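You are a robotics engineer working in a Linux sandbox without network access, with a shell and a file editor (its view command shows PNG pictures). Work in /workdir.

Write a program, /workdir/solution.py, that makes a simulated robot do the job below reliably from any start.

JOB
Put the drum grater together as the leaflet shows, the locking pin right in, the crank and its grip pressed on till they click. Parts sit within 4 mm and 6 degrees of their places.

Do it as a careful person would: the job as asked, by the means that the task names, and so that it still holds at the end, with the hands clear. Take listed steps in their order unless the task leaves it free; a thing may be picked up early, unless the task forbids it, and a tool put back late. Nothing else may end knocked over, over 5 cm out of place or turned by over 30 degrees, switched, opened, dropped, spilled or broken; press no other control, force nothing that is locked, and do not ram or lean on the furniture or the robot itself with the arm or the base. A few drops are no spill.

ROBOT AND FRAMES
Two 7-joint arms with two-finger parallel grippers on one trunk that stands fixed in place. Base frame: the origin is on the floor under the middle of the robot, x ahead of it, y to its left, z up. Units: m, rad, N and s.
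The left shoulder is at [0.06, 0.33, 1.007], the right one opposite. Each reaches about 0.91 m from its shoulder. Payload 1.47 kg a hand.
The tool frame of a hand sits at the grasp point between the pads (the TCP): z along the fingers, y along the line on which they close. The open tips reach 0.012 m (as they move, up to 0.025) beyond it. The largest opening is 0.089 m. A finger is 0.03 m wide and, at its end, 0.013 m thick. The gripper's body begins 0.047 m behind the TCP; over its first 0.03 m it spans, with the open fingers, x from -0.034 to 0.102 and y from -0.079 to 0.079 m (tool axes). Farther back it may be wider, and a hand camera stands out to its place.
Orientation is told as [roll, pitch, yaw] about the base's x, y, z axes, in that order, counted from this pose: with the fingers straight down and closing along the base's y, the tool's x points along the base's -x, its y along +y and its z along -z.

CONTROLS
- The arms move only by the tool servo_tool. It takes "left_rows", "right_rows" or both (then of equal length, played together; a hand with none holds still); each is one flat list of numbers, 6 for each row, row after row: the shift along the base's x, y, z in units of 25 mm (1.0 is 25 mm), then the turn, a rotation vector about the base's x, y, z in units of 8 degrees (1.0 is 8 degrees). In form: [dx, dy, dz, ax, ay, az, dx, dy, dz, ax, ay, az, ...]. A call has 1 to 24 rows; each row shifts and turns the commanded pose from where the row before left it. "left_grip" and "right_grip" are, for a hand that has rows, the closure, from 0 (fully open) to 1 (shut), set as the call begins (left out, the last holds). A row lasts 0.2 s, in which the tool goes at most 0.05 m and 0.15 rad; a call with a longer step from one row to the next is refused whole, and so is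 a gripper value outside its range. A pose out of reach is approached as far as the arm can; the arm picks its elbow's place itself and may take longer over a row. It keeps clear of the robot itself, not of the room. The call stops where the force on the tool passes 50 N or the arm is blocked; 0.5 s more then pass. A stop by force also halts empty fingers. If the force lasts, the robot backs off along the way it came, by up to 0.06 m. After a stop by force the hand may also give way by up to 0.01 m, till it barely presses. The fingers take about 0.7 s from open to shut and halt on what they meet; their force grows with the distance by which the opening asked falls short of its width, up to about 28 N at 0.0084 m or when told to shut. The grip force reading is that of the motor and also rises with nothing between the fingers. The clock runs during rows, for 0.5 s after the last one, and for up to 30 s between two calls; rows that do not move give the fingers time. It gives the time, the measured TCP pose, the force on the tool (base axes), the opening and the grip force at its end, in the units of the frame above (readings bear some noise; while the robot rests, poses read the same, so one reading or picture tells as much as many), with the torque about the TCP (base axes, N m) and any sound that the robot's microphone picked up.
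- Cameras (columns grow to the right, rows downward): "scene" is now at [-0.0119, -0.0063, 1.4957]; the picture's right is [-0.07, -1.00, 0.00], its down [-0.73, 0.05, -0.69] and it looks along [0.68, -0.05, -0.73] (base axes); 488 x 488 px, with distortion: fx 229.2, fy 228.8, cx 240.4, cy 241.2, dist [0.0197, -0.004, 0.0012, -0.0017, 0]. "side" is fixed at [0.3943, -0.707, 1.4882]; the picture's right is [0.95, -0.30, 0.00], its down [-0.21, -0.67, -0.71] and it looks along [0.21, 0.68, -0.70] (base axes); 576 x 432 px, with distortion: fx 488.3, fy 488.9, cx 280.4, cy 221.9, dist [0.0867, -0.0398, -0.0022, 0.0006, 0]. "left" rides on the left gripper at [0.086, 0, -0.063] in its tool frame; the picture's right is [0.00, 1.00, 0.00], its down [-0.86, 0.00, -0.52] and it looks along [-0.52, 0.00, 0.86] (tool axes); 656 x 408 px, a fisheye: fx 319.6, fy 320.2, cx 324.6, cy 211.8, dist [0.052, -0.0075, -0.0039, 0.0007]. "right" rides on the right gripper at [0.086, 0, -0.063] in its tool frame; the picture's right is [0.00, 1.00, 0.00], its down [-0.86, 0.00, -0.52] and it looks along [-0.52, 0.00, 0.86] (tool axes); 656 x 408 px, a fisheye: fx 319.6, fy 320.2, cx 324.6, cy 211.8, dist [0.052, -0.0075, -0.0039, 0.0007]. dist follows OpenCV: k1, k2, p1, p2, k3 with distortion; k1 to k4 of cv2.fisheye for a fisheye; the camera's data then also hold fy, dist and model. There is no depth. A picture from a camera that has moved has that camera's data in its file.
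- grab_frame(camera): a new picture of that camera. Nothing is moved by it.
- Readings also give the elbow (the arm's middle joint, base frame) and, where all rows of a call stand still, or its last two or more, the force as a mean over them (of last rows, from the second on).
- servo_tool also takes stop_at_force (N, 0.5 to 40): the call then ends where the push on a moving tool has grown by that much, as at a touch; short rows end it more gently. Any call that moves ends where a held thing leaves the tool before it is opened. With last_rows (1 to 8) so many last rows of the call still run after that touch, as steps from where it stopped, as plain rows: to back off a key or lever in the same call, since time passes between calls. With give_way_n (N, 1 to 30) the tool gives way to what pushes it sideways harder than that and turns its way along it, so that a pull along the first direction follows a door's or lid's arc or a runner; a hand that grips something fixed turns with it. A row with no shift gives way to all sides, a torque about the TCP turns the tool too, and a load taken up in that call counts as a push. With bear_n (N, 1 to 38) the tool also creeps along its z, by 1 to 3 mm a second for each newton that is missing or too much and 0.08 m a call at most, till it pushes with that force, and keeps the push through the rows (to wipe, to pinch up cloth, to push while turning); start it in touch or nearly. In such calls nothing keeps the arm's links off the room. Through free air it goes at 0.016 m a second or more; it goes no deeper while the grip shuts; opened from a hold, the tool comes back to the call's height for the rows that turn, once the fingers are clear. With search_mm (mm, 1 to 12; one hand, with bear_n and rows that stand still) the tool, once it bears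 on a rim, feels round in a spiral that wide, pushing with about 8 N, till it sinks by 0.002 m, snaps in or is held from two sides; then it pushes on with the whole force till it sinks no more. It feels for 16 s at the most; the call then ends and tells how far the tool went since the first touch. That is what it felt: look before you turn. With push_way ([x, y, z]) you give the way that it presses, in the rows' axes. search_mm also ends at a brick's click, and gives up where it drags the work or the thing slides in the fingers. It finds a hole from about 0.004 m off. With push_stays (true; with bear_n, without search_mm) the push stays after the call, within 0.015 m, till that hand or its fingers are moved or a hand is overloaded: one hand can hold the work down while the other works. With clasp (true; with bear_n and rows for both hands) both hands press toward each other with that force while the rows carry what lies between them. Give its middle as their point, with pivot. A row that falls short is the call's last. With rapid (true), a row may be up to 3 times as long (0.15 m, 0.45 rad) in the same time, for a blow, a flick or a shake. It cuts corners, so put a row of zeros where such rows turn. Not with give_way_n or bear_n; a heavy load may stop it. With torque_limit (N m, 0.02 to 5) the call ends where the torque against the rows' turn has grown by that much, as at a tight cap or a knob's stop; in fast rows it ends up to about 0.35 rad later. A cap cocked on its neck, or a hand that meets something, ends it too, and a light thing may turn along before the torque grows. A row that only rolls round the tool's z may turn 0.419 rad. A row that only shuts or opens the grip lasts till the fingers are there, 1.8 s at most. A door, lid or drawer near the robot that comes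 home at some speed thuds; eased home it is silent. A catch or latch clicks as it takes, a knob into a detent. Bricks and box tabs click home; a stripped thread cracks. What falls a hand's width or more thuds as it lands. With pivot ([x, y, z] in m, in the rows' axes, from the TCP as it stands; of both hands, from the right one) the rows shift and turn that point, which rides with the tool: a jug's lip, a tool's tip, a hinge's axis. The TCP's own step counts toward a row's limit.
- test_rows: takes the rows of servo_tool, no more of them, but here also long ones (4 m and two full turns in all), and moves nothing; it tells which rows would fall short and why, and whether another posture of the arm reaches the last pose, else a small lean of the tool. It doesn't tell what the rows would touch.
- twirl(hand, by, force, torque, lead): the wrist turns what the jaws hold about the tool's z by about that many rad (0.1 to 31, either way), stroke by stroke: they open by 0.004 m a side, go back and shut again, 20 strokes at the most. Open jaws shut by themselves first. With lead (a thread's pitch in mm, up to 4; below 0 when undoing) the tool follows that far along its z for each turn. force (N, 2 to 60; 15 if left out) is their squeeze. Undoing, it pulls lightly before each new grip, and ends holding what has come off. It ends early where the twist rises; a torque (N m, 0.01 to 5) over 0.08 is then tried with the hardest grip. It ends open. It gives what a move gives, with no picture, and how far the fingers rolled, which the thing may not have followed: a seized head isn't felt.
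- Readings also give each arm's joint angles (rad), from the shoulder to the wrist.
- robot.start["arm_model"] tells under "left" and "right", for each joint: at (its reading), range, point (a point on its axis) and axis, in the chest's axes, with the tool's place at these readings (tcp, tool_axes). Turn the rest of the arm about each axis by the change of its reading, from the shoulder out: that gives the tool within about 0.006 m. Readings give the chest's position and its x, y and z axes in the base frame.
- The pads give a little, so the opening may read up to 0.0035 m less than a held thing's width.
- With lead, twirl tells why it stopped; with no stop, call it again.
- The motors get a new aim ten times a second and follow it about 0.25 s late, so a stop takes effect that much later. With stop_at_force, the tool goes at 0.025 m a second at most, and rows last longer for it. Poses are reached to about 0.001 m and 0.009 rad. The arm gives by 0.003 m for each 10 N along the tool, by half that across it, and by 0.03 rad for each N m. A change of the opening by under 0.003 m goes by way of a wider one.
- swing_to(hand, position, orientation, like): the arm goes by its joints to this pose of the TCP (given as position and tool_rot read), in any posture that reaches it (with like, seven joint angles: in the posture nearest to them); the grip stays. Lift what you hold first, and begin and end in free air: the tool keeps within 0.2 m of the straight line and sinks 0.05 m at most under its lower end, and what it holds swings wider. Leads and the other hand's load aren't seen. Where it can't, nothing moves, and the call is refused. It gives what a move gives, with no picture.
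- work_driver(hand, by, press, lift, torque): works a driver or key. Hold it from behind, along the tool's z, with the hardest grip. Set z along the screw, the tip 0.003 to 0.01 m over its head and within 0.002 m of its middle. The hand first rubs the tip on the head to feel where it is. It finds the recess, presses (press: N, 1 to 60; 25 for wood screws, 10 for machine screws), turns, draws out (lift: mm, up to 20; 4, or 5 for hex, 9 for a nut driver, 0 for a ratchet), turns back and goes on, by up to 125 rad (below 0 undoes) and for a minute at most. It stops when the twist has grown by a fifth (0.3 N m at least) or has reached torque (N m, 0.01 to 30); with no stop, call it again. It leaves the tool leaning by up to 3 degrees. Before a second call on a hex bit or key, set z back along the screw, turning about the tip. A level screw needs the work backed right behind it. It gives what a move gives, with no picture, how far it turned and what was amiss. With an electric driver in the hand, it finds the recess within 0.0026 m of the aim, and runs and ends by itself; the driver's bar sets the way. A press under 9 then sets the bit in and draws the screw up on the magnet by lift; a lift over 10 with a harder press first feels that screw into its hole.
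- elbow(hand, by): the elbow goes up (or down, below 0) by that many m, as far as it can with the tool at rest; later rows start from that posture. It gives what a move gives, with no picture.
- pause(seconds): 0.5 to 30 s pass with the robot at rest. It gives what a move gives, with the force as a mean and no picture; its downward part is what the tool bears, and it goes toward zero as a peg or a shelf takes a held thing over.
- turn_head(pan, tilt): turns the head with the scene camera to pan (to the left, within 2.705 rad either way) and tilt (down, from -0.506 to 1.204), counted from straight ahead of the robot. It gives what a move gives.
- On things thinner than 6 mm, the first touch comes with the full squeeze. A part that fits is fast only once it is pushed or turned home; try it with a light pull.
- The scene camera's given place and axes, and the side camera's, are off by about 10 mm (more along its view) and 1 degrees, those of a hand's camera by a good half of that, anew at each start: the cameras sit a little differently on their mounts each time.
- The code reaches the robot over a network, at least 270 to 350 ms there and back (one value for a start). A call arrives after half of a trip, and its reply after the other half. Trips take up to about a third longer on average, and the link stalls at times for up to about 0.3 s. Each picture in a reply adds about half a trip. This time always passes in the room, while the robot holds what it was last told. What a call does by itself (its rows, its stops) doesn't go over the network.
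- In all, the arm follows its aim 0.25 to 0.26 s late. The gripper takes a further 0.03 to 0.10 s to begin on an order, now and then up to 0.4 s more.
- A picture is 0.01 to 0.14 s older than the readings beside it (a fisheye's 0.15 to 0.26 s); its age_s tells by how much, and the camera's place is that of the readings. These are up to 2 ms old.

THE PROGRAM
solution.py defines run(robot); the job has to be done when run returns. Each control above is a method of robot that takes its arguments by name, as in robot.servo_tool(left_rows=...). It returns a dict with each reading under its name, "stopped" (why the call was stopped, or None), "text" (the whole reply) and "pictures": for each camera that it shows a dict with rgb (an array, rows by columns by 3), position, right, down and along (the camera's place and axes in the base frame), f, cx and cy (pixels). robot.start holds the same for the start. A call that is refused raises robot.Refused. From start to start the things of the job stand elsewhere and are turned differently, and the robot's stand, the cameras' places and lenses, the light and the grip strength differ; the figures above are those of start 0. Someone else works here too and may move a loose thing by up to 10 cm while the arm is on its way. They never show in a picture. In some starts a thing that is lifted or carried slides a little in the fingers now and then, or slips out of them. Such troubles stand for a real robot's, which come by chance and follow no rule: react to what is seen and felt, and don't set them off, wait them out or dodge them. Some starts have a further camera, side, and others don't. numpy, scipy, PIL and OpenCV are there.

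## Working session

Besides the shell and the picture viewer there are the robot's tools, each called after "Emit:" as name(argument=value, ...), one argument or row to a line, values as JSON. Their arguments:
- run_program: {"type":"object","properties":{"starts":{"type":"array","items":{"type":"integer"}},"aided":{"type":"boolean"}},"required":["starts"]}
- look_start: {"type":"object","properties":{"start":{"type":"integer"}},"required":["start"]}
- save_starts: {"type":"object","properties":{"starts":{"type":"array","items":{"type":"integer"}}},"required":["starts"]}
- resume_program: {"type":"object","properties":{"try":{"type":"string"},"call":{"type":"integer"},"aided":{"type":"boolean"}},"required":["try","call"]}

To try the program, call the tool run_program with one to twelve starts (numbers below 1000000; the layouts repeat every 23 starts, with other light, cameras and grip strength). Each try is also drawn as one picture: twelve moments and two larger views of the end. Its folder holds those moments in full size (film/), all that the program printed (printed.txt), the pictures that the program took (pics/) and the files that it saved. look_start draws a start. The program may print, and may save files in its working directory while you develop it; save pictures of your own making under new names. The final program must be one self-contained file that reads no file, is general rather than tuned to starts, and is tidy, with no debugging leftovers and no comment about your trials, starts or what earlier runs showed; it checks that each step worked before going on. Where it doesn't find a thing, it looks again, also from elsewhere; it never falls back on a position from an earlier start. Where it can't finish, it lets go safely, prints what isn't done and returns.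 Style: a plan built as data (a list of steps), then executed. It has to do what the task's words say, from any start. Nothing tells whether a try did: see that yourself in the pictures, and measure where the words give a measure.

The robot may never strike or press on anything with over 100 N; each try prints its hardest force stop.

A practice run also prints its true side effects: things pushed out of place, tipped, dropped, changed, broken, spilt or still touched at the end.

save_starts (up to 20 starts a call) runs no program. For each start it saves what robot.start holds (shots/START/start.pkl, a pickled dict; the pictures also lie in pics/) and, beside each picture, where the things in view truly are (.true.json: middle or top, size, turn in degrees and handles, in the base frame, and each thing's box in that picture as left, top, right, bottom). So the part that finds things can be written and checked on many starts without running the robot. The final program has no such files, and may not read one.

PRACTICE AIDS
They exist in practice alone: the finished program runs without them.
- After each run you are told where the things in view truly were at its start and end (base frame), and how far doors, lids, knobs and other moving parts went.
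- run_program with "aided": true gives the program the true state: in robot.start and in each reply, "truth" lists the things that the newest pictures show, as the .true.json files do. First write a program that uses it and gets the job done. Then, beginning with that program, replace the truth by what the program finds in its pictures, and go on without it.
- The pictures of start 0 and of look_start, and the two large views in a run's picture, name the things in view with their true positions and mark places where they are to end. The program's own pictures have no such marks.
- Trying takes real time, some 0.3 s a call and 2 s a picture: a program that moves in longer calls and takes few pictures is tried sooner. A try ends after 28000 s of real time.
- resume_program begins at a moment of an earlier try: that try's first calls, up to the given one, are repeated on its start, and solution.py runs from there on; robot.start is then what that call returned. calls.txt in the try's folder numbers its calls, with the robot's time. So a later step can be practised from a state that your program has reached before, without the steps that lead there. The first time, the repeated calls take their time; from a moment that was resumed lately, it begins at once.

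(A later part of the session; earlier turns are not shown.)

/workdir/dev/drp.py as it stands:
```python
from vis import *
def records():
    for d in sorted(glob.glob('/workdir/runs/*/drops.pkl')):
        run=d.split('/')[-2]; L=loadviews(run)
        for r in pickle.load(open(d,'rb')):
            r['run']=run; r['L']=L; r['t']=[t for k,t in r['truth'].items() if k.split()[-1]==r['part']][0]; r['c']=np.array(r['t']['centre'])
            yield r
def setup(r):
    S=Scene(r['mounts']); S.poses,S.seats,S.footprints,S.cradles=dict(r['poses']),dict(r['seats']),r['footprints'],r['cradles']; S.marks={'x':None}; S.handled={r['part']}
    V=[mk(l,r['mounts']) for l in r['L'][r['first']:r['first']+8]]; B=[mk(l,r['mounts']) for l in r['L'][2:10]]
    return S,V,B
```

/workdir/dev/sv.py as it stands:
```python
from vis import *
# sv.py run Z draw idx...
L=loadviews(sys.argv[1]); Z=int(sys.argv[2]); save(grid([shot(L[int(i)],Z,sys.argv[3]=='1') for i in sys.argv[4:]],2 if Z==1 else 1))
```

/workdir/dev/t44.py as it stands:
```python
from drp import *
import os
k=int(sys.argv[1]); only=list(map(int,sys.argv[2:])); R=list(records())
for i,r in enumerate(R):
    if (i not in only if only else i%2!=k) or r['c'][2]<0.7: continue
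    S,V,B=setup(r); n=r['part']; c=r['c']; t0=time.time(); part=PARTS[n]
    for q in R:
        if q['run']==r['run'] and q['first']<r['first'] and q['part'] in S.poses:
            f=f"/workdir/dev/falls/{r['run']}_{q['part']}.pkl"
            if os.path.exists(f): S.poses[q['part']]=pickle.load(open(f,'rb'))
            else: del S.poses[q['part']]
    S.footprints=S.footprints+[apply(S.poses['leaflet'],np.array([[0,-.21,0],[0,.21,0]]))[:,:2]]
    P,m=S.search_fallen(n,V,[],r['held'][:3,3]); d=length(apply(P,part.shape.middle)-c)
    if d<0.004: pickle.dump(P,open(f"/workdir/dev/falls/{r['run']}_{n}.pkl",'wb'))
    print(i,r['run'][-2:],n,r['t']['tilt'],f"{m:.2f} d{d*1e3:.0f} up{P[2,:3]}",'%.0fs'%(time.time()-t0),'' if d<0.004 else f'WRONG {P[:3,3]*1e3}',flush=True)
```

```bash
cd /workdir; dev/S 032; ls -la runs/032_start79 | head -50; cat runs/032_start79/printed.txt; dev/L 032_start79 | tail -40; tail -5 runs/032_start79/calls.txt | cut -c1-200; free -m; df -h /workdir | tail -1
```

```text
== 032_start77 683  1420s E | Setback with the tub: the part slipped in the left hand;Setback with the crank: the part slipped in the right hand;Setback with the crank: the part slipped in the right hand;Setback with the hopper: the part slipped in the right hand;The grater is put together.;
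 74 175s . servo lx2 p[606.9 80.3 888.5] F[-0.3 0. -0.9] w75.2 {'left_grip': 0.15} heard: thud
268 550s . servo rx9 p[ 555.1 -287.5 801.8] F[ 0.1 -1.5 -0.8] w0.0 T[3. 3. 1.] stopped in row 8 (right hand): the held thing left the tool
== 032_start78 389   781s E | Setback with the column: the part slipped in the left hand;Setback with the column: no grasp takes the column to its place;Setback with the column: no grasp takes the column to its place;Setback with the column: no grasp takes the column to its place;Setback with the column: no grasp takes the column to its place;Setback with the column: no grasp takes the column to its place;Not done: column, hou
== 032_start79 287   549s   | Setback with the housing: the part slipped in the right hand;Setback with the drum: the part slipped in the left hand;
110 230s . servo rx2 p[ 606.8 -183. 1011.2] F[ 0. 0.5 -0.3] w64.5 {'right_grip': 0.28} heard: thud
245 498s . servo lx2 p[578.6 192.5 855.4] F[-0.2 -0.1 0. ] w66.5 {'left_grip': 0.25} heard: thud
== 032_start80 770  1859s E | Setback with the pin: the part slipped in the left hand;Setback with the crank: the part slipped in the right hand;Setback with the pusher: the part slipped in the right hand;Setback with the pusher: the pusher was not found;Setback with the pusher: the pusher was not found;Setback with the pusher: the pusher was not found;Setback with the pusher: the pusher was not found;Setback with the pusher: 
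316 601s . servo rx2 p[ 558.9 -168.6 918.2] F[0.5 0.7 0.2] w31.8 T[6. 7. 0.] {'right_grip': 0.64} heard: thud
500 1099s . servo rx2 p[ 459.8 -178.3 1069.7] F[ 0.5 -0.2 -0.1] w43.6 {'right_grip': 0.51} heard: thud
501 1102s . servo rx1 p[ 459.9 -178.6 1069.4] F[0. 0.2 0.8] w0.0 {'right_grip': 1.0} heard: thud
== 032_start81 507  1069s E | Setback with the drum: the part slipped in the left hand;Setback with the grip: the part slipped in the right hand;The grater is put together.;
== 032_start82 481  1027s E | Setback with the pin: the part slipped in the left hand;Setback with the hopper: the part slipped in the right hand;The grater is put together.;
365 787s . servo rx2 p[ 624.4 -216.7 1002.1] F[-0.3 -0.2 -0.4] w77.1 {'right_grip': 0.13} heard: thud
total 177124
drwxr-xr-x   4 agent agent     4096 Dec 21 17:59 .
drwxr-xr-x 100 agent agent     4096 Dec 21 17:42 ..
-rw-r--r--   1 agent agent    20405 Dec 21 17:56 arms.txt
-rw-r--r--   1 agent agent     5986 Jan  1  1970 calls.txt
drwxr-xr-x   2 agent agent     4096 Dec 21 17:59 film
-rw-r--r--   1 agent agent  1016612 Jan  1  1970 film.png
-rw-r--r--   1 agent agent    23561 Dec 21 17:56 log.txt
drwxr-xr-x   2 agent agent     4096 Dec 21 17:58 pics
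-rw-r--r--   1 agent agent      118 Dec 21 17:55 printed.txt
-rw-r--r--   1 agent agent   117319 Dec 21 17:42 solution.py
-rw-r--r--   1 agent agent     6084 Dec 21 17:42 state_0_rfoot.pkl
-rw-r--r--   1 agent agent 12130815 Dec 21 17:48 state_111_rhousin.pkl
-rw-r--r--   1 agent agent 19363915 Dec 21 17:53 state_181_ihousin.pkl
-rw-r--r--   1 agent agent 20167497 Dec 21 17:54 state_202_ipin.pkl
-rw-r--r--   1 agent agent 20970972 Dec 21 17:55 state_229_idrum.pkl
-rw-r--r--   1 agent agent 21775043 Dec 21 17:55 state_246_rdrum.pkl
-rw-r--r--   1 agent agent  8110355 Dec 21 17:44 state_27_sfoot.pkl
-rw-r--r--   1 agent agent  9719328 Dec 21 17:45 state_44_itub.pkl
-rw-r--r--   1 agent agent 10523106 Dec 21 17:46 state_68_icolumn.pkl
-rw-r--r--   1 agent agent 11326894 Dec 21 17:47 state_94_ihousin.pkl
-rw-r--r--   1 agent agent 32296579 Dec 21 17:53 views00.pkl
-rw-r--r--   1 agent agent 13733647 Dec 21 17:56 views01.pkl
Setback with the housing: the part slipped in the right hand
Setback with the drum: the part slipped in the left hand
229 462s insert drum
229 462s next_move drum -> 
229 462s approach 
230 464s . elbow lx0 p[493.5 -72.5 919.8] F[-0.2 -0.5 0.4] w31.5 
232 471s . servo lx24 p[540.8 116.5 994.2] F[0.2 0.4 0.4] w60.5 
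233 477s . servo lx24 p[582. 278.4 859.4] F[ 0.3 -0.2 0. ] w60.5 
234 478s . servo lx1 p[582. 278.2 840. ] F[0.5 0.9 0.2] w60.5 
236 479s in_place drum -> True score0.70 seen224 err[ 0.9 -0.5 -0.6] yaw0.7 up[ 0. 0. 10.] tilt90 
236 479s confirm drum -> True err[ 0.7 -0.4 -0.6] yaw0.6 up[ 0. 0. 10.] tilt90 
236 479s take 
236 479s reach_down left 
237 488s . servo lx13 p[582.2 277.8 776.4] F[0.3 0.5 0.4] w60.5 sf7 
239 489s in_place drum -> True score0.72 seen151 err[ 0.7 0. -0.6] yaw0.5 up[ 0. 0. 10.] tilt90 
240 492s . servo lx1 p[582.3 277.9 776.3] F[-0.2 -0.7 -0.1] w46.4 
241 493s . servo lx3 p[582.2 278.1 796.3] F[ 0.2 0.4 -1.1] w46.4 
242 495s . elbow lx0 p[582.2 278.3 795.9] F[-0.5 0.3 0.4] w46.4 
244 497s . servo lx2 p[581. 248.8 815.6] F[ 0.1 -0.9 -1.4] w46.4 
244 497s FORCED DROP drum at [585.6 186.6 807.2]
245 498s . servo lx2 p[578.6 192.5 855.4] F[-0.2 -0.1 0. ] w66.5 heard: thud
246 500s . servo lx1 p[578.5 192.6 855.2] F[0.5 0.4 0.3] w0.2 
246 500s SETBACK the part slipped in the left hand
246 500s review drum
246 500s let_go
246 500s survey 
247 501s . elbow lx0 p[578.5 192.6 855.2] F[ 0.1 -0.2 -0.1] w0.2 
249 503s . elbow rx0 p[ 466.8 -410.9 1008.6] F[ 0.2 -0.4 0.8] w59.2 
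251 509s . servo lx24 p[479.2 206.5 985.9] F[-0.2 0.6 -0.3] w88.8 rx24 p[ 462.4 -208.4 987. ] F[-0.1 -0.4 -0.5] w88.6 
252 511s . servo lx4 p[463.3 208.9 985.9] F[-0.6 0.3 -1. ] w88.8 rx4 p[ 462.4 -208.4 987. ] F[-0.2 0.4 -0.5] w88.6 
256 515s . elbow lx0 p[463.5 209. 985.9] F[ 0. -0.8 0.5] w88.8 
258 517s . elbow rx0 p[ 462.4 -208.2 987. ] F[-0.9 -0.6 -0.1] w88.6 
260 520s . servo lx7 p[ 645.8 218.2 1002.6] F[-0.4 -0.6 -0.7] w88.8 rx7 p[ 645. -217.6 1002. ] F[ 0.7 -0.8 0.2] w88.6 
264 523s . elbow lx0 p[ 645.8 218.5 1002.3] F[0.3 0.2 0.1] w88.8 
266 525s . elbow rx0 p[ 644.7 -217.5 1002.2] F[ 0.2 0.5 -0.4] w88.6 
268 530s . servo lx11 p[725.5 305.3 975.8] F[0.3 0.1 0.4] w88.8 rx11 p[ 726.7 -305.3 975.6] F[0.6 0.1 0.5] w88.6 
272 534s . elbow lx0 p[725.4 305.2 975.7] F[-0.5 -0.8 0.5] w88.8 
274 535s . elbow rx0 p[ 726.6 -305.6 975.6] F[0.9 0.4 0. ] w88.6 
276 538s . servo lx8 p[637.7 506. 977.4] F[0.6 0. 0.2] w88.8 rx8 p[ 637.2 -507.6 977.9] F[ 0. -0.5 0.1] w88.6 
280 542s . elbow lx0 p[637.7 505.8 976.7] F[ 0.4 -0.2 1.2] w88.8 
282 544s . elbow rx0 p[ 637.3 -507.2 977.9] F[-0.4 0.3 -0.7] w88.6 
284 548s . servo lx8 p[485.3 330.5 980.9] F[ 0.4 0.4 -0.5] w88.8 rx8 p[ 487.5 -329.3 982. ] F[1. 0.4 0.3] w88.6 
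283 544.7 s test_rows
284 547.5 s servo_tool
285 548.9 s pause
286 549.2 s grab_frame
287 550.0 s grab_frame
               total        used        free      shared  buff/cache   available
Mem:            3987         344        3207          13         657        3642
Swap:              0           0           0
/dev/vda        252G  6.0G   76G   8% /
```

```bash
cd /workdir; for d in runs/03[012]*; do echo $d $(tail -1 $d/log.txt | cut -c1-80); done; dmesg 2>/dev/null | tail -5; cat /sys/fs/cgroup/memory.events 2>/dev/null
```

```text
runs/030_start66 596 1408s END 727 MB 530 s cpu
runs/030_start67 309 681s END 730 MB 274 s cpu
runs/030_start68 443 892s END 739 MB 356 s cpu
runs/030_start69 432 868s END 736 MB 217 s cpu
runs/030_start70 532 1050s END 806 MB 186 s cpu
runs/031_start71 406 640s END 514 MB 88 s cpu
runs/031_start72 429 711s END 517 MB 95 s cpu
runs/031_start73 421 618s END 512 MB 91 s cpu
runs/031_start74 382 620s END 518 MB 89 s cpu
runs/031_start75 534 830s END 551 MB 121 s cpu
runs/031_start76 387 649s END 538 MB 107 s cpu
runs/032_start77 683 1420s END 1039 MB 498 s cpu
runs/032_start78 389 781s END 837 MB 462 s cpu
runs/032_start79 287 549s view#56 right
runs/032_start80 770 1859s END 1067 MB 435 s cpu
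runs/032_start81 507 1069s END 936 MB 279 s cpu
runs/032_start82 481 1027s END 957 MB 237 s cpu
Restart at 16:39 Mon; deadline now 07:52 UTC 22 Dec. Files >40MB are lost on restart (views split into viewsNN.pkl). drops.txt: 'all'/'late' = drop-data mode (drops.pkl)
```

```bash
cd /workdir; dev/L 032_start78 | sed -n 60,200p | grep -v "elbow"
```

```text
 61 153s line_up tub
 63 154s fit_held tub -> score0.63 d[-0.2 0.3 -0.1] r[-0.6 -0.4 0.1] err[-1. 0.1 -0.2] yaw-0.2 up[-0. 0.1 10. ] tilt1 
 63 154s sight_seat tub -> d[-0. -0. -0.] foot err[-1. 0.1 0.8] yaw0.1 up[-0. -0. 10.] tilt0 
 63 154s home_in tub left 
 64 159s . servo lx15 p[590.4 23. 807.3] F[-1.4 1.1 3.6] w55.5 sf5 
 64 159s release left
 65 161s . servo lx1 p[589.8 22.8 807.3] F[1. 0.8 2.4] w55.5 
 66 162s . servo lx1 p[589.2 23.3 806.4] F[-0.2 0.2 -0.1] w71.1 
 67 164s . servo lx8 p[573.1 27.4 868.3] F[ 0.1 -0.2 -0.3] w71.1 
 69 166s sight_part tub -> off1.2 merit0.78 est[-0.4 -0.7 -0.9] true[ 0. -1. 0.] tilt0
 69 166s inspect tub -> True
 69 166s insert column
 69 166s next_move column -> 
 69 166s approach 
 71 170s . servo lx9 p[580.4 115.9 896.2] F[-0.2 0.5 0.4] w43.8 
 73 171s in_place column -> True score0.66 seen212 err[-0.5 -0.2 0. ] yaw0.2 up[ 0. 0. 10.] tilt0 
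 73 171s confirm column -> True err[-0.4 -0.1 -0. ] yaw0.7 up[ 0. 0. 10.] tilt0 
 73 171s take 
 73 171s reach_down left 
 74 181s . servo lx15 p[579.6 116.5 831.3] F[-0.4 -0.3 -0.3] w43.8 sf7 
 76 182s in_place column -> True score0.62 seen253 err[-1.2 -0.3 -0. ] yaw0.6 up[-0. 0. 10.] tilt0 
 77 184s . servo lx1 p[579.5 116.3 831.6] F[-1. -0.3 0.1] w30.1 
 78 186s . servo lx3 p[579.4 116.4 851. ] F[-0.7 0.2 -2.3] w30.1 
 81 190s . servo lx7 p[575.8 41.7 926.4] F[ 0. -0.6 -2.2] w30.1 
 81 190s FORCED DROP column at [575.6 42.1 835. ]
 82 191s . servo lx2 p[573. -7.1 927.3] F[-0.2 0. 0.4] w49.5 
 83 192s . servo lx1 p[572.5 -7.4 927.1] F[ 0.1 0.1 -0.1] w0.0 
 83 192s SETBACK the part slipped in the left hand
 83 192s review column
 83 192s let_go
 83 192s survey 
 87 200s . servo lx22 p[463.1 207.8 986.6] F[-0.7 -0.4 -0.6] w88.7 rx22 p[ 462.5 -208.8 987.5] F[0. 0.5 1.3] w88.7 
 95 208s . servo lx7 p[ 646.1 219.5 1002.6] F[-0.3 0.4 0.1] w88.7 rx7 p[ 644.9 -218.8 1001. ] F[0.7 0.5 0.1] w88.7 
102 216s . servo lx11 p[724.8 304.4 974.9] F[ 0.8 0.9 -1.2] w88.7 rx11 p[ 725.1 -305.1 975.9] F[ 0.7 0.4 -0.2] w88.7 
110 225s . servo lx8 p[636.7 505.7 977.1] F[-0.4 -0.1 0.5] w88.7 rx8 p[ 637.5 -506.1 975.8] F[-0.2 -0.5 -0.3] w88.7 
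118 233s . servo lx8 p[487.8 332.4 982.8] F[-1. 0.4 0. ] w88.7 rx8 p[ 486.6 -331.3 982.8] F[-0.2 0.1 0.4] w88.7 
121 234s find_parts -> 
 column 0.58 err[-0.5 -0.3 0.2] yaw-1.8 up[-8.2 0.2 -5.7] tilt125 
121 234s side_views column left right
124 270s . servo rx6 p[ 468.2 -410.5 1010.2] F[-0.4 0.9 -0.5] w88.7 
125 271s unwind left 76.03 0.09
127 274s . servo lx7 p[ 534.4 329.3 1019.5] F[-0.2 -0.1 0.4] w88.7 
129 279s . swing lx0 p[ 535.3 330.3 1020.1] F[0.4 0.4 0.4] w88.7 
131 283s . servo lx14 p[602.5 39. 936.5] F[-0.6 -0.1 0.6] w88.7 
134 286s unwind left 125.50 0.09
136 290s . servo lx13 p[ 535. 330.8 1018.4] F[-0.1 0.3 -0.1] w88.7 
138 295s . swing lx0 p[ 535.5 330.1 1020.3] F[ 0.8 0. -0.7] w88.7 
140 299s . servo lx14 p[595. 42.1 936.1] F[-0.4 0.1 -0.1] w88.7 
145 307s . servo lx17 p[ 466. 411. 1010.2] F[0.6 0.5 0.6] w88.7 
148 314s . servo rx21 p[ 540. -155.1 937.2] F[-0.9 0. 0.7] w88.7 
152 319s . servo rx9 p[ 546.2 -156.4 935.7] F[ 0.4 -0.1 -0.6] w88.7 
154 320s sight_part column -> off2.4 merit0.30 est[-0. 1.2 2.1] true[-36.9 -49.5 -9. ] tilt125
154 320s inspect column 0.58 -> False
154 320s insert column
154 320s SETBACK no grasp takes the column to its place
154 320s review column
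154 320s let_go
154 320s survey 
158 332s . servo lx24 p[ 561.3 191.2 1012.2] F[0.5 0.5 0.3] w88.7 rx24 p[ 557.6 -186.6 1011.5] F[0.8 0.1 0.3] w88.7 
159 333s . servo lx4 p[ 561.3 191.3 1012.2] F[-0.1 0. 0.6] w88.7 rx4 p[ 559.5 -191.6 1011.5] F[ 0.3 -0.3 0.3] w88.7 
166 341s . servo lx11 p[ 688.8 163.8 1008.6] F[ 0.3 -1. 0.5] w88.7 rx11 p[ 689.3 -164.4 1009. ] F[-0.3 0.1 -0.3] w88.7 
173 348s . servo lx9 p[ 685.8 416.7 1010.4] F[ 0.5 -0.3 -0.4] w88.7 rx9 p[ 685.3 -417.2 1008.4] F[ 0.6 -0.2 0.4] w88.7 
180 356s . servo lx8 p[ 466.2 411.2 1008.1] F[ 0.4 -0.2 -0.4] w88.7 rx8 p[ 467. -411.1 1009.4] F[1.2 0.4 0.6] w88.7 
183 357s find_parts -> 
 column 0.52 err[-0.9 -0.1 -0.3] yaw2.0 up[-8.1 -0.2 -5.8] tilt125 
183 357s side_views column left right
186 394s . servo lx15 p[603.7 40.2 936.8] F[-0.6 0.3 0.5] w88.7 
191 400s . servo lx9 p[595.8 42.9 936.2] F[ 0.4 0.4 -0.3] w88.7 
195 407s . servo lx17 p[ 466.7 410.6 1009. ] F[ 0.6 -0.6 -0.7] w88.7 
197 413s . servo rx22 p[ 538.4 -153.5 936.3] F[0.7 0.3 0.3] w88.7 
202 419s . servo rx9 p[ 546.6 -157.7 936.3] F[-0.8 0.2 -0.3] w88.7 
204 420s sight_part column -> off2.9 merit0.28 est[0.6 0.4 2.8] true[-36.9 -49.5 -9. ] tilt125
204 420s inspect column 0.52 -> False
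204 420s insert column
204 420s SETBACK no grasp takes the column to its place
204 420s review column
204 420s let_go
204 420s survey 
209 431s . servo lx24 p[462.1 208.2 986.9] F[ 0.5 -0.1 1. ] w88.7 rx24 p[ 462.1 -207.3 987.4] F[-0.5 -0.8 0.8] w88.7 
217 440s . servo lx7 p[ 647.1 218.6 1001. ] F[ 0.3 -0.3 -0.5] w88.7 rx7 p[ 644.9 -219.7 1002.1] F[0.3 0.1 0.4] w88.7 
225 449s . servo lx11 p[723.1 304.5 975.6] F[-0.1 0.4 0. ] w88.7 rx11 p[ 726.8 -304.6 976.1] F[-0.7 0.4 -0.7] w88.7 
232 457s . servo lx8 p[638.6 507.7 977.9] F[ 0. -1.3 -0.9] w88.7 rx8 p[ 638.1 -507.6 976.7] F[-1.1 -0.4 -0.8] w88.7 
239 464s . servo lx8 p[485.6 329.9 982.2] F[-1. 0.6 0.4] w88.7 rx8 p[ 487.2 -329.8 981.7] F[ 0.5 0.2 -0.4] w88.7 
242 465s find_parts -> 
 column 0.58 err[-1. -0.2 -0.3] yaw2.2 up[-8.1 -0.2 -5.8] tilt125 
242 465s side_views column left right
245 511s . servo rx6 p[ 465.5 -410.7 1009.9] F[-0.7 0.4 0.1] w88.7 
248 516s . servo lx13 p[602.6 38.9 936.1] F[0.2 0.1 0.7] w88.7 
253 523s . servo lx9 p[596.2 42.9 936. ] F[ 0.5 0.1 -0.1] w88.7 
258 531s . servo lx17 p[ 467.1 410.9 1008.4] F[0.1 0.5 0. ] w88.7 
261 538s . servo rx21 p[ 537.6 -154.4 936.1] F[ 0.5 0.4 -0.1] w88.7 
265 543s . servo rx9 p[ 546.3 -157.2 936.8] F[ 0.4 -0.6 -0.2] w88.7 
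267 544s sight_part column -> off4.0 merit0.28 est[1.6 0.3 3.6] true[-36.9 -49.5 -9. ] tilt125
267 544s inspect column 0.58 -> False
267 544s insert column
267 544s SETBACK no grasp takes the column to its place
267 544s review column
267 544s let_go
267 544s survey 
271 555s . servo lx24 p[ 561.5 190.8 1012.1] F[-0.3 0.6 0.5] w88.7 rx24 p[ 558.7 -188.8 1011.2] F[0.4 0.4 0. ] w88.7 
272 556s . servo lx3 p[ 561.6 190.8 1012.1] F[-0.7 -0.4 -0.7] w88.7 rx3 p[ 559.5 -191.7 1011.3] F[-0.4 -0.6 -0.3] w88.7 
279 564s . servo lx11 p[ 688.4 164.8 1008.5] F[-0.4 0. 0.2] w88.7 rx11 p[ 690. -164.7 1008.4] F[-0.3 -0.1 0.5] w88.7 
```

```bash
cd /workdir; dev/S 027 | cut -c1-330; dev/S 028 | cut -c1-330; dev/S 029 | cut -c1-330; dev/S 030 | cut -c1-330
```

```text
== 027_start47  30    34s   | 
== 027_start48  29    37s   | 
== 027_start49  26    27s   | 
== 027_start50 907  2350s E | Setback with the foot: the foot is not where it was slid to;Setback with the tub: the tub would not go in;Setback with the pusher: the pusher is not where it was;Setback with the pusher: the pusher was not found;Setback with the pusher: the pusher is not where it was;Setback with the pusher: the pus
== 027_start51 362   901s E | Setback with the column: the part slipped out of the fingers;Setback with the column: the part slipped out of the fingers;Setback with the column: the column is not where it was;Setback with the column: the column was not found;Setback with the column: the column is not where it was;Setback with the
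 77 201s . servo lx18 p[762.7 173.5 941.6] F[-0.1 -0.4 -0.2] w0.1 stopped in row 7 (left hand): the held thing left the tool
125 312s . servo lx18 p[757. 163.5 944.4] F[ 0. -1.6 1.4] w0.0 stopped in row 7 (left hand): the held thing left the tool
== 027_start52 315   883s E | The grater is put together.;
== 027_start53  27    29s   | 
== 027_start55  31    36s   | 
== 027_start56 555  1547s E | Setback with the crank: the crank would not go in;Setback with the crank: the crank does not sit right;Setback with the crank: no grasp takes the crank to its place;Setback with the crank: no grasp takes the crank to its place;Setback with the crank: no grasp takes the crank to its place;Setback wit
309 818s . servo lx0 p[501.3 -32. 894.2] F[-0.5 1. 0.3] w46.1 rx7 p[ 521.4 -155.6 969. ] F[-0.8 0.4 -0.3] w19.0 heard: pop, thud, thud, thud
== 027_start58  29    32s   | 
== 027_start59  29    31s   | 
== 027_start60  28    29s   | 
== 028_start50  | start 0.0375 [0.1, -0.1, 0.4] [-0.06, -0.03, 0.0] [('feed hopper', [0.681, -0.407, 0.761], 0, 173.0), ('food pusher', [0.742, -0.507, 0.785], 0, -10.0), ('crank grip', [0.524, -0.457, 0.756], 90, 170.0), ('crank tray', [0.645, -0.408, 0.746], 0, -95.0)];shut 0.0 [0.7, -1.2, 4.9] [-0.04, -0.04, 0.01] [('feed hop
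== 029_start61 322   696s E | The grater is put together.;
== 029_start62 328   748s E | The grater is put together.;
== 029_start63 617  1177s E | Setback with the hopper: the part slipped in the left hand;Setback with the hopper: the fingers did not get round the hopper;Setback with the hopper: the fingers did not get round the hopper;Setback with the hopper: the fingers did not get round the hopper;Setback with the hopper: the fingers did no
285 616s . servo lx19 p[748.9 -13.9 985.5] F[ 0. 0.6 -1.9] w0.0 stopped in row 10 (left hand): the held thing left the tool
== 029_start64 296   655s E | The grater is put together.;
== 029_start65 716  1472s E | Setback with the last look: the grip has worked loose;Setback with the grip: the grip would not go in;Setback with the crank: the crank was not found;Setback with the crank: no grasp takes the crank to its place;Setback with the crank: no grasp takes the crank to its place;Setback with the crank: no
224 474s . servo rx24 p[ 564.3 -214.3 844.3] F[ 0.4 -0.2 -0.3] w23.2 T[0. 5. 3.] {'stop_at_force': 4} stopped in row 16 (right hand): F heard: pop
335 687s . servo rx7 p[ 561.4 -243.4 845.1] F[ 0.5 -0.1 -0.5] w23.2 T[-3. -3. -1.] heard: pop
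== 030_start66 596  1408s E | Setback with the tub: the part slipped in the left hand;Setback with the tub: no grasp takes the tub to its place;Setback with the tub: the hopper is in the way of the tub and can't be moved;Setback with the tub: the hopper is in the way of the tub and can't be moved;Setback with the tub: the parts 
== 030_start67 309   681s E | Setback with the column: the part slipped in the left hand;Setback with the column: no grasp takes the column to its place;Setback with the column: no grasp takes the column to its place;Setback with the column: no grasp takes the column to its place;Setback with the column: no grasp takes the colum
== 030_start68 443   892s E | Setback with the housing: the part slipped in the right hand;Setback with the housing: the housing was not found;Setback with the housing: the housing was not found;Setback with the housing: the housing was not found;Setback with the housing: the housing was not found;Setback with the housing: the h
== 030_start69 432   868s E | Setback with the pin: the part slipped in the left hand;Setback with the pin: no grasp takes the pin to its place;Setback with the pin: no grasp takes the pin to its place;Setback with the pin: no grasp takes the pin to its place;Setback with the pin: no grasp takes the pin to its place;Setback with
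== 030_start70 532  1050s E | Setback with the pusher: the pusher does not sit right;The grater is put together.;tail: cannot open '/workdir/runs/028_start50/log.txt' for reading: No such file or directory
grep: /workdir/runs/028_start50/log.txt: No such file or directory
```

```bash
cd /workdir; for s in 77 81 82; do echo == $s; dev/L 032_start$s | grep "sight_part\|inspect" | tail -12 | grep sight_part; done; dev/L 032_start77 | sed -n '/insert crank/,$p' | grep -v "elbow" | head -120
```

```text
== 77
681 1391s sight_part tub -> off1.0 merit0.66 est[0.4 0.3 0.8] true[0.8 0. 0. ] tilt0
681 1391s sight_part pin -> off1.4 merit0.71 est[ 0.2 -1.4 0.1] true[ 1.5 -0.8 -0.5] tilt92
681 1391s sight_part drum -> off2.4 merit0.54 est[-2.3 0.2 -0.8] true[-2. 0.9 -0.6] tilt90
681 1391s sight_part crank -> off2.5 merit0.50 est[-2.2 1. 0. ] true[-1.9 2.1 -0.3] tilt90
681 1391s sight_part grip -> off0.2 merit0.63 est[-2.1 1.5 0.2] true[-1.1 2. -0.3] tilt90
681 1391s sight_part hopper -> off0.7 merit0.77 est[0.2 0.6 0.3] true[1. 1.2 0. ] tilt0
== 81
505 1040s sight_part tub -> off1.3 merit0.63 est[ 0.9 -0.5 0.7] true[ 0.3 -0. 0. ] tilt0
505 1040s sight_part pin -> off0.8 merit0.71 est[ 0.2 -0.7 0.4] true[-0.3 -0.5 -0.5] tilt92
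505 1040s sight_part drum -> off2.0 merit0.51 est[-1.7 0.6 -0.7] true[-1.8 0.5 -0.6] tilt90
505 1040s sight_part crank -> off3.3 merit0.55 est[-3.3 -0.3 0.1] true[-1.9 -0.4 -0.3] tilt90
505 1040s sight_part grip -> off0.4 merit0.62 est[-3.3 -0.3 0.5] true[-2. -0.3 -0.3] tilt90
505 1040s sight_part hopper -> off0.5 merit0.63 est[0.4 0.3 0.2] true[0.2 0.8 0. ] tilt0
== 82
479 998s sight_part tub -> off1.0 merit0.74 est[ 0.2 -1. -0.3] true[-0.1 -0.1 0. ] tilt0
479 998s sight_part pin -> off1.2 merit0.71 est[ 0.7 -1. 0. ] true[ 0.2 -1.4 -0.5] tilt92
479 998s sight_part drum -> off2.3 merit0.65 est[-2.1 0.6 -0.6] true[-1.9 -0.5 -0.6] tilt90
479 998s sight_part crank -> off2.9 merit0.39 est[-2.8 -0.5 -0. ] true[-1.8 -1.5 -0.3] tilt90
479 998s sight_part grip -> off0.4 merit0.56 est[-2.6 -1.4 -0.3] true[-1.9 -3.1 -0.3] tilt90
479 998s sight_part hopper -> off0.8 merit0.68 est[ 0.4 -0.6 0.1] true[ 0.2 -1.3 -0. ] tilt0
253 516s insert crank
253 516s next_move crank -> 
253 516s approach 
255 523s . servo lx14 p[ 467.2 412.3 1006.3] F[-0.2 -0.1 -0.1] w61.5 T[-1. 1. 1.] 
258 531s . servo rx24 p[ 507.2 -259.7 892.3] F[-0.1 -0.2 0. ] w37.7 T[1. 1. 1.] 
259 532s . servo rx3 p[ 506.9 -259.4 834.5] F[-0.1 -0.5 0.7] w37.0 T[ 1. 1. -1.] 
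261 534s in_place crank -> True score0.72 seen181 err[ 0.8 -0.2 -0.3] yaw-0.1 up[ 0. 10. -0.] tilt90 
261 534s confirm crank -> True err[ 0.7 0.7 -0.3] yaw-0.1 up[-0. 10. -0.] tilt90 
261 534s take 
261 534s reach_down right 
262 542s . servo rx13 p[ 512.2 -290.3 779. ] F[-0.5 -0.5 -0.4] w37.0 sf7 
264 544s in_place crank -> True score0.68 seen118 err[ 0.8 0.4 -0.3] yaw-0.3 up[-0. 10. 0.] tilt90 
265 546s . servo rx1 p[ 512.3 -290.3 779.3] F[1.2 0.5 1.4] w22.6 T[-3. -4. -1.] 
266 547s . servo rx3 p[ 512.1 -291.1 799.7] F[-0.2 0. -0.3] w22.6 T[0. 0. 2.] 
266 547s set_down 
266 547s carry 
268 550s . servo rx9 p[ 555.1 -287.5 801.8] F[ 0.1 -1.5 -0.8] w0.0 T[3. 3. 1.] stopped in row 8 (right hand): the held thing left the tool
268 550s SETBACK the part slipped in the right hand
268 550s review crank
268 550s let_go
268 550s survey 
272 557s . servo lx20 p[463.7 208. 986. ] F[-1.4 -0.3 0.2] w88.7 rx20 p[ 462.8 -208.4 986.7] F[-0.2 0.1 -0.1] w88.7 
279 564s . servo lx7 p[ 645.6 217.8 1003.5] F[ 0.8 -0.6 -0.5] w88.7 rx7 p[ 645.7 -218.6 1002.5] F[ 0.8 -0.3 -0.2] w88.7 
286 572s . servo lx11 p[724.7 306.4 975.5] F[ 0. 0.1 -0.2] w88.7 rx11 p[ 726.1 -304.5 975.7] F[ 0.8 -0.1 0.2] w88.7 
293 579s . servo lx8 p[639.3 508.6 974.1] F[ 0.1 -0.2 -0.3] w88.7 rx8 p[ 636.6 -506.6 976.4] F[ 0.1 0.2 -0.2] w88.7 
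301 599s . servo lx8 p[486.9 331. 983.8] F[-0.9 -0.3 -0.5] w88.7 rx8 p[ 486.5 -330.9 981.5] F[-0.1 0.1 0.3] w88.7 
304 600s find_parts -> 
 crank 0.76 err[ 0.7 0.8 -0.3] yaw0.0 up[-0. 10. -0.] tilt90 
304 600s insert crank
304 600s next_move crank -> 
304 600s approach 
307 635s . servo lx6 p[ 465.7 411.5 1009.5] F[ 0.6 -0.3 0. ] w88.7 T[-1. 1. 0.] 
310 642s . servo rx15 p[ 631.2 -295.7 841.9] F[ 0.8 0. -0.4] w25.7 T[-2. -2. 2.] 
312 643s in_place crank -> True score0.79 seen124 err[ 0.6 0.1 -0.3] yaw0.2 up[-0. 10. 0.] tilt90 
312 643s confirm crank -> True err[ 0.6 0.6 -0.5] yaw-0.0 up[-0.2 10. -0. ] tilt90 
312 643s take 
312 643s reach_down right 
313 648s . servo rx14 p[ 613.8 -300.4 778.4] F[-0.4 -0.9 0.4] w25.7 sf7 
315 649s in_place crank -> True score0.66 seen102 err[ 1.2 0.2 -0.5] yaw-0.2 up[-0.2 10. -0. ] tilt90 
316 651s . servo rx1 p[ 613.9 -300.7 778.6] F[1.3 0. 0.8] w12.1 T[ 0. -3. -1.] 
317 653s . servo rx3 p[ 613.9 -300.8 798.1] F[ 0.2 -0.3 -0.6] w12.1 T[ 1. -4. 2.] 
317 653s set_down 
317 653s carry 
320 656s . servo rx6 p[ 634.9 -279. 803.2] F[0.8 0.6 0.3] w12.1 T[ 4. -3. -1.] 
320 656s line_up 
322 658s fit_held crank -> score0.72 d[ 0.2 -0. -0.1] r[-0. -0.5 -0.1] err[0.2 0.1 0.4] yaw0.1 up[-0.1 10. 0.1] tilt89 
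323 662s . servo rx11 p[ 634.3 -276.5 778.7] F[-0.8 -0.4 0.5] w12.1 T[5. 3. 5.] sf4 stopped in row 11 (right hand): F
323 662s release right
324 663s . servo rx1 p[ 634.3 -276.5 778.6] F[0.1 0.4 0.2] w28.4 
325 666s . servo rx8 p[ 648.9 -284.4 841.6] F[-0.4 0. -0.7] w28.4 
325 666s next_move crank -> 
325 666s approach 
328 674s . servo rx24 p[ 648.5 -287.5 900.3] F[ 1. -0.1 0.1] w25.9 T[3. 2. 1.] 
329 676s . servo rx7 p[ 648.4 -286.8 836.5] F[ 0. 0.3 -0.4] w25.9 T[ 0. -1. 1.] 
331 677s in_place crank -> True score0.81 seen129 err[ 0.5 0. -0.3] yaw0.3 up[ 0. 10. -0.] tilt90 
331 677s confirm crank -> True err[ 0.5 0. -0.3] yaw0.3 up[ 0. 10. -0.] tilt90 
331 677s take 
331 677s reach_down right 
332 682s . servo rx14 p[ 633.8 -277.3 773.3] F[-0.4 0.4 0.7] w25.9 sf7 
334 683s in_place crank -> True score0.81 seen108 err[ 0.7 0.1 -0.3] yaw0.5 up[ 0. 10. -0.] tilt90 
335 685s . servo rx1 p[ 633.9 -277.8 773.7] F[ 0.7 0.2 -0.6] w12.1 T[-3. -1. 2.] 
336 687s . servo rx3 p[ 634.9 -277.7 794.6] F[ 0.6 -0.2 -0.7] w12.1 T[ 3. -1. 1.] 
339 690s . servo rx3 p[ 619.2 -238.9 843.6] F[0. 0.4 0.2] w12.1 T[ 1. -1. -1.] 
339 690s FORCED DROP crank at [ 607.4 -239.1 823.3]
340 691s . servo rx2 p[ 604.2 -201.5 892.6] F[0.5 0.4 0.5] w31.9 T[-1. 3. 2.] 
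341 693s . servo rx1 p[ 604.2 -201.5 892.5] F[ 0.7 -0.3 0. ] w0.0 T[0. 2. 0.] 
341 693s SETBACK the part slipped in the right hand
341 693s review crank
341 693s let_go
341 693s survey 
345 699s . servo lx18 p[ 559.2 192. 1011.1] F[-0.3 0.2 0.2] w88.7 rx18 p[ 559.7 -190.7 1012.2] F[ 0.1 -0.2 -0.1] w88.6 
352 707s . servo lx11 p[ 690.1 163.5 1009. ] F[-0.2 -0.1 -0.5] w88.7 rx11 p[ 688.7 -164.2 1008.4] F[-0.2 -0.1 -0.6] w88.6 
359 715s . servo lx9 p[ 685.1 419. 1009.7] F[ 0.2 -1.2 1. ] w88.7 rx9 p[ 685.1 -419. 1010.8] F[ 0. -0.5 0.6] w88.6 
366 722s . servo lx8 p[ 466.7 409.5 1009.2] F[-0.2 -0.2 -0.3] w88.7 rx8 p[ 466.3 -409.5 1007.6] F[ 0.3 -0.1 -0.3] w88.6 
369 724s find_parts -> 
 crank 0.68 err[ 0.2 0.6 -0.7] yaw-27.1 up[9.9 0.7 1.4] tilt10 
369 724s insert crank
369 724s next_move crank -> 
369 724s approach 
371 762s . servo rx24 p[ 625.8 -270.2 917.5] F[0.3 0. 0.7] w21.9 T[-1. 1. 3.] 
372 763s . servo rx3 p[ 628. -269.3 860. ] F[1.3 1.1 0.6] w21.9 T[ 2. -1. -2.] 
374 765s in_place crank -> True score0.69 seen186 err[ 0.5 0.3 -0.7] yaw-27.0 up[9.9 0.7 1.4] tilt10 
374 765s confirm crank -> True err[ 0.4 0.4 -0.7] yaw-28.8 up[9.9 0.7 1.4] tilt10 
374 765s take 
374 765s reach_down right 
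375 770s . servo rx15 p[ 619.3 -260.6 797.8] F[-0.1 -0.5 -0.3] w21.9 sf7 
377 771s in_place crank -> True score0.65 seen175 err[ 0.8 0. -0.7] yaw-28.8 up[9.9 0.7 1.4] tilt10 
378 773s . servo rx1 p[ 619.5 -260.6 797.7] F[ 0.3 0.4 -0.7] w7.7 T[1. 2. 0.] 
379 775s . servo rx3 p[ 617.7 -259.3 817.9] F[ 0.5 0.3 -0.6] w7.7 T[ 2. -1. 0.] 
379 775s set_down 
379 775s carry 
381 780s . servo rx19 p[ 637.8 -240.8 826.1] F[-0.3 0.4 -0.4] w7.7 T[ 0. 1. -1.] 
381 780s line_up 
383 781s fit_held crank -> score0.72 d[1. 0.1 0. ] r[-0.1 0.4 -0. ] err[-0.3 -0.2 -0.5] yaw-24.6 up[9.9 0.6 1.4] tilt10 
384 786s . servo rx11 p[ 635.2 -241.4 797.3] F[ 0.2 -0.1 1. ] w8.1 T[-5. 0. 3.] sf4 
384 786s release right
385 787s . servo rx1 p[ 635.2 -242.1 796.2] F[ 0.4 -0.6 -0.5] w24.0 
386 789s . servo rx7 p[ 643.3 -234.8 860.6] F[-0.1 -0.1 0.6] w24.0 
386 789s next_move crank -> 
386 789s approach 
389 799s . servo rx24 p[ 589.1 -220.4 925. ] F[-0.8 0.4 0. ] w20.7 T[ 0. -3. 1.] 
390 801s . servo rx9 p[ 578.4 -217.7 841.1] F[0. 0.2 0.3] w20.7 T[1. 2. 0.] 
392 803s in_place crank -> True score0.62 seen191 err[-0.5 -0.2 1.1] yaw-22.7 up[9.9 0.7 1.4] tilt11 
392 803s confirm crank -> True err[-0.8 -0. 1.1] yaw-21.1 up[9.9 0.7 1.4] tilt11 
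392 803s take 
392 803s reach_down right 
393 807s . servo rx15 p[ 611.4 -236.7 795.9] F[ 0.1 -0.1 0.4] w20.7 sf7 
395 809s in_place crank -> True score0.62 seen176 err[-2.4 -0.1 1.1] yaw-18.8 up[9.9 0.7 1.4] tilt11 
396 811s . servo rx1 p[ 611. -236.7 795.7] F[0.8 0.2 0.6] w0.1 T[-2. 1. -3.] 
397 812s . servo rx1 p[ 611.1 -236.7 795.8] F[ 0.2 0.1 -0.2] w20.7 T[-4. 2. 0.] 
398 813s . servo rx1 p[ 609.7 -236.6 796.9] F[ 0.2 0.5 -0.5] w20.7 T[-1. 0. 0.] 
399 815s . servo rx1 p[ 609.7 -236.7 796.9] F[0.3 0.6 0.3] w0.1 T[-2. -1. 2.] 
400 816s . servo rx1 p[ 609.7 -236.7 796.9] F[-0.8 0.1 0. ] w20.9 T[-3. -1. -3.] 
401 817s . servo rx1 p[ 608.7 -236.5 797.8] F[-0.5 0.6 -0.2] w20.9 T[ 0. 1. -3.] 
402 819s . servo rx7 p[ 571.4 -220.2 841.6] F[-0.9 0.3 0.5] w20.9 T[ 0. -2. 0.] 
403 821s . servo rx4 p[ 569.2 -218.8 900.9] F[-0.4 -0.1 -1. ] w88.8 T[ 2. -1. -2.] 
405 822s in_place crank -> True score0.60 seen192 err[-0.3 0.3 1.1] yaw-20.6 up[9.9 0.7 1.4] tilt11 
405 822s confirm crank -> True err[-2.7 1.3 1.1] yaw-16.3 up[9.9 0.7 1.4] tilt11 
405 822s next_move crank -> 
405 822s approach 
```

```bash
cd /workdir; cp -r src dev/src_1845; cat dev/ed.py; grep -n "\.rgb\|painted" src/*.py dev/vis.py dev/sv.py dev/wrap.py dev/drp.py dev/t44.py | cut -c1-200; awk 'length > 120 {print FILENAME": "FNR": "length}' src/*.py
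```

```text
def sub(f,a,b):
    import glob
    f=glob.glob('/workdir/src/'+f+'_*.py')[0] if len(f)==1 else '/workdir/'+f
    s=open(f).read(); assert s.count(a)==1,(f,a,s.count(a)); open(f,'w').write(s.replace(a,b))
def between(f,a,b,new):
    import glob
    f=glob.glob('/workdir/src/'+f+'_*.py')[0] if len(f)==1 else '/workdir/'+f
    s=open(f).read(); assert s.count(a)==1,(f,a,s.count(a)); i=s.index(a); j=s.index(b,i+1) if b else len(s); open(f,'w').write(s[:i]+new+s[j:])
src/d_vision.py:21:        self.rgb = cv2.GaussianBlur(rgb, (0, 0), 0.7)
src/d_vision.py:23:        chroma = np.log(self.rgb[..., ::2] + 8) - np.log(self.rgb[..., 1:2] + 8)
src/d_vision.py:25:        self.painted = {name: (nearest == k).astype(np.uint8) for k, name in enumerate(COLOURS)}
src/d_vision.py:46:        rows, columns = np.indices(self.rgb.shape[:2])
src/d_vision.py:140:    def painted(self, colour, z):
src/d_vision.py:146:            votes, seen = votes + free * sample(view.painted[colour], pixels), seen + free
src/e_parts.py:169:        votes.extend(sample(view.painted[part.colour], pixels[view.shows(pixels)]))
src/e_parts.py:183:            light = sample(view.rgb, pixels).sum(1)
src/f_scene.py:143:            painted = sum(atlas.painted(part.colour, TABLE + height) > 0.45 for height in (0.012, 0.028, 0.05, 0.08))
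src/f_scene.py:144:            allowed &= cv2.dilate(painted.astype(np.uint8), np.ones((15, 15))) > 0
dev/vis.py:21:    im=cv2.resize((255*(v.rgb/255)**.75).astype(np.uint8),None,fx=Z,fy=Z,interpolation=cv2.INTER_CUBIC)
dev/vis.py:30:    A=np.array([[Z,0,size/2-Z*p[0]],[0,Z,size/2-Z*p[1]]]); im=cv2.warpAffine((255*(v.rgb/255)**.7).astype(np.uint8),A,(size,size),flags=cv2.INTER_CUBIC)
src/b_shapes.py: 109: 121
src/f_scene.py: 9: 122
src/g_rig.py: 72: 122
src/h_planner.py: 221: 121
```

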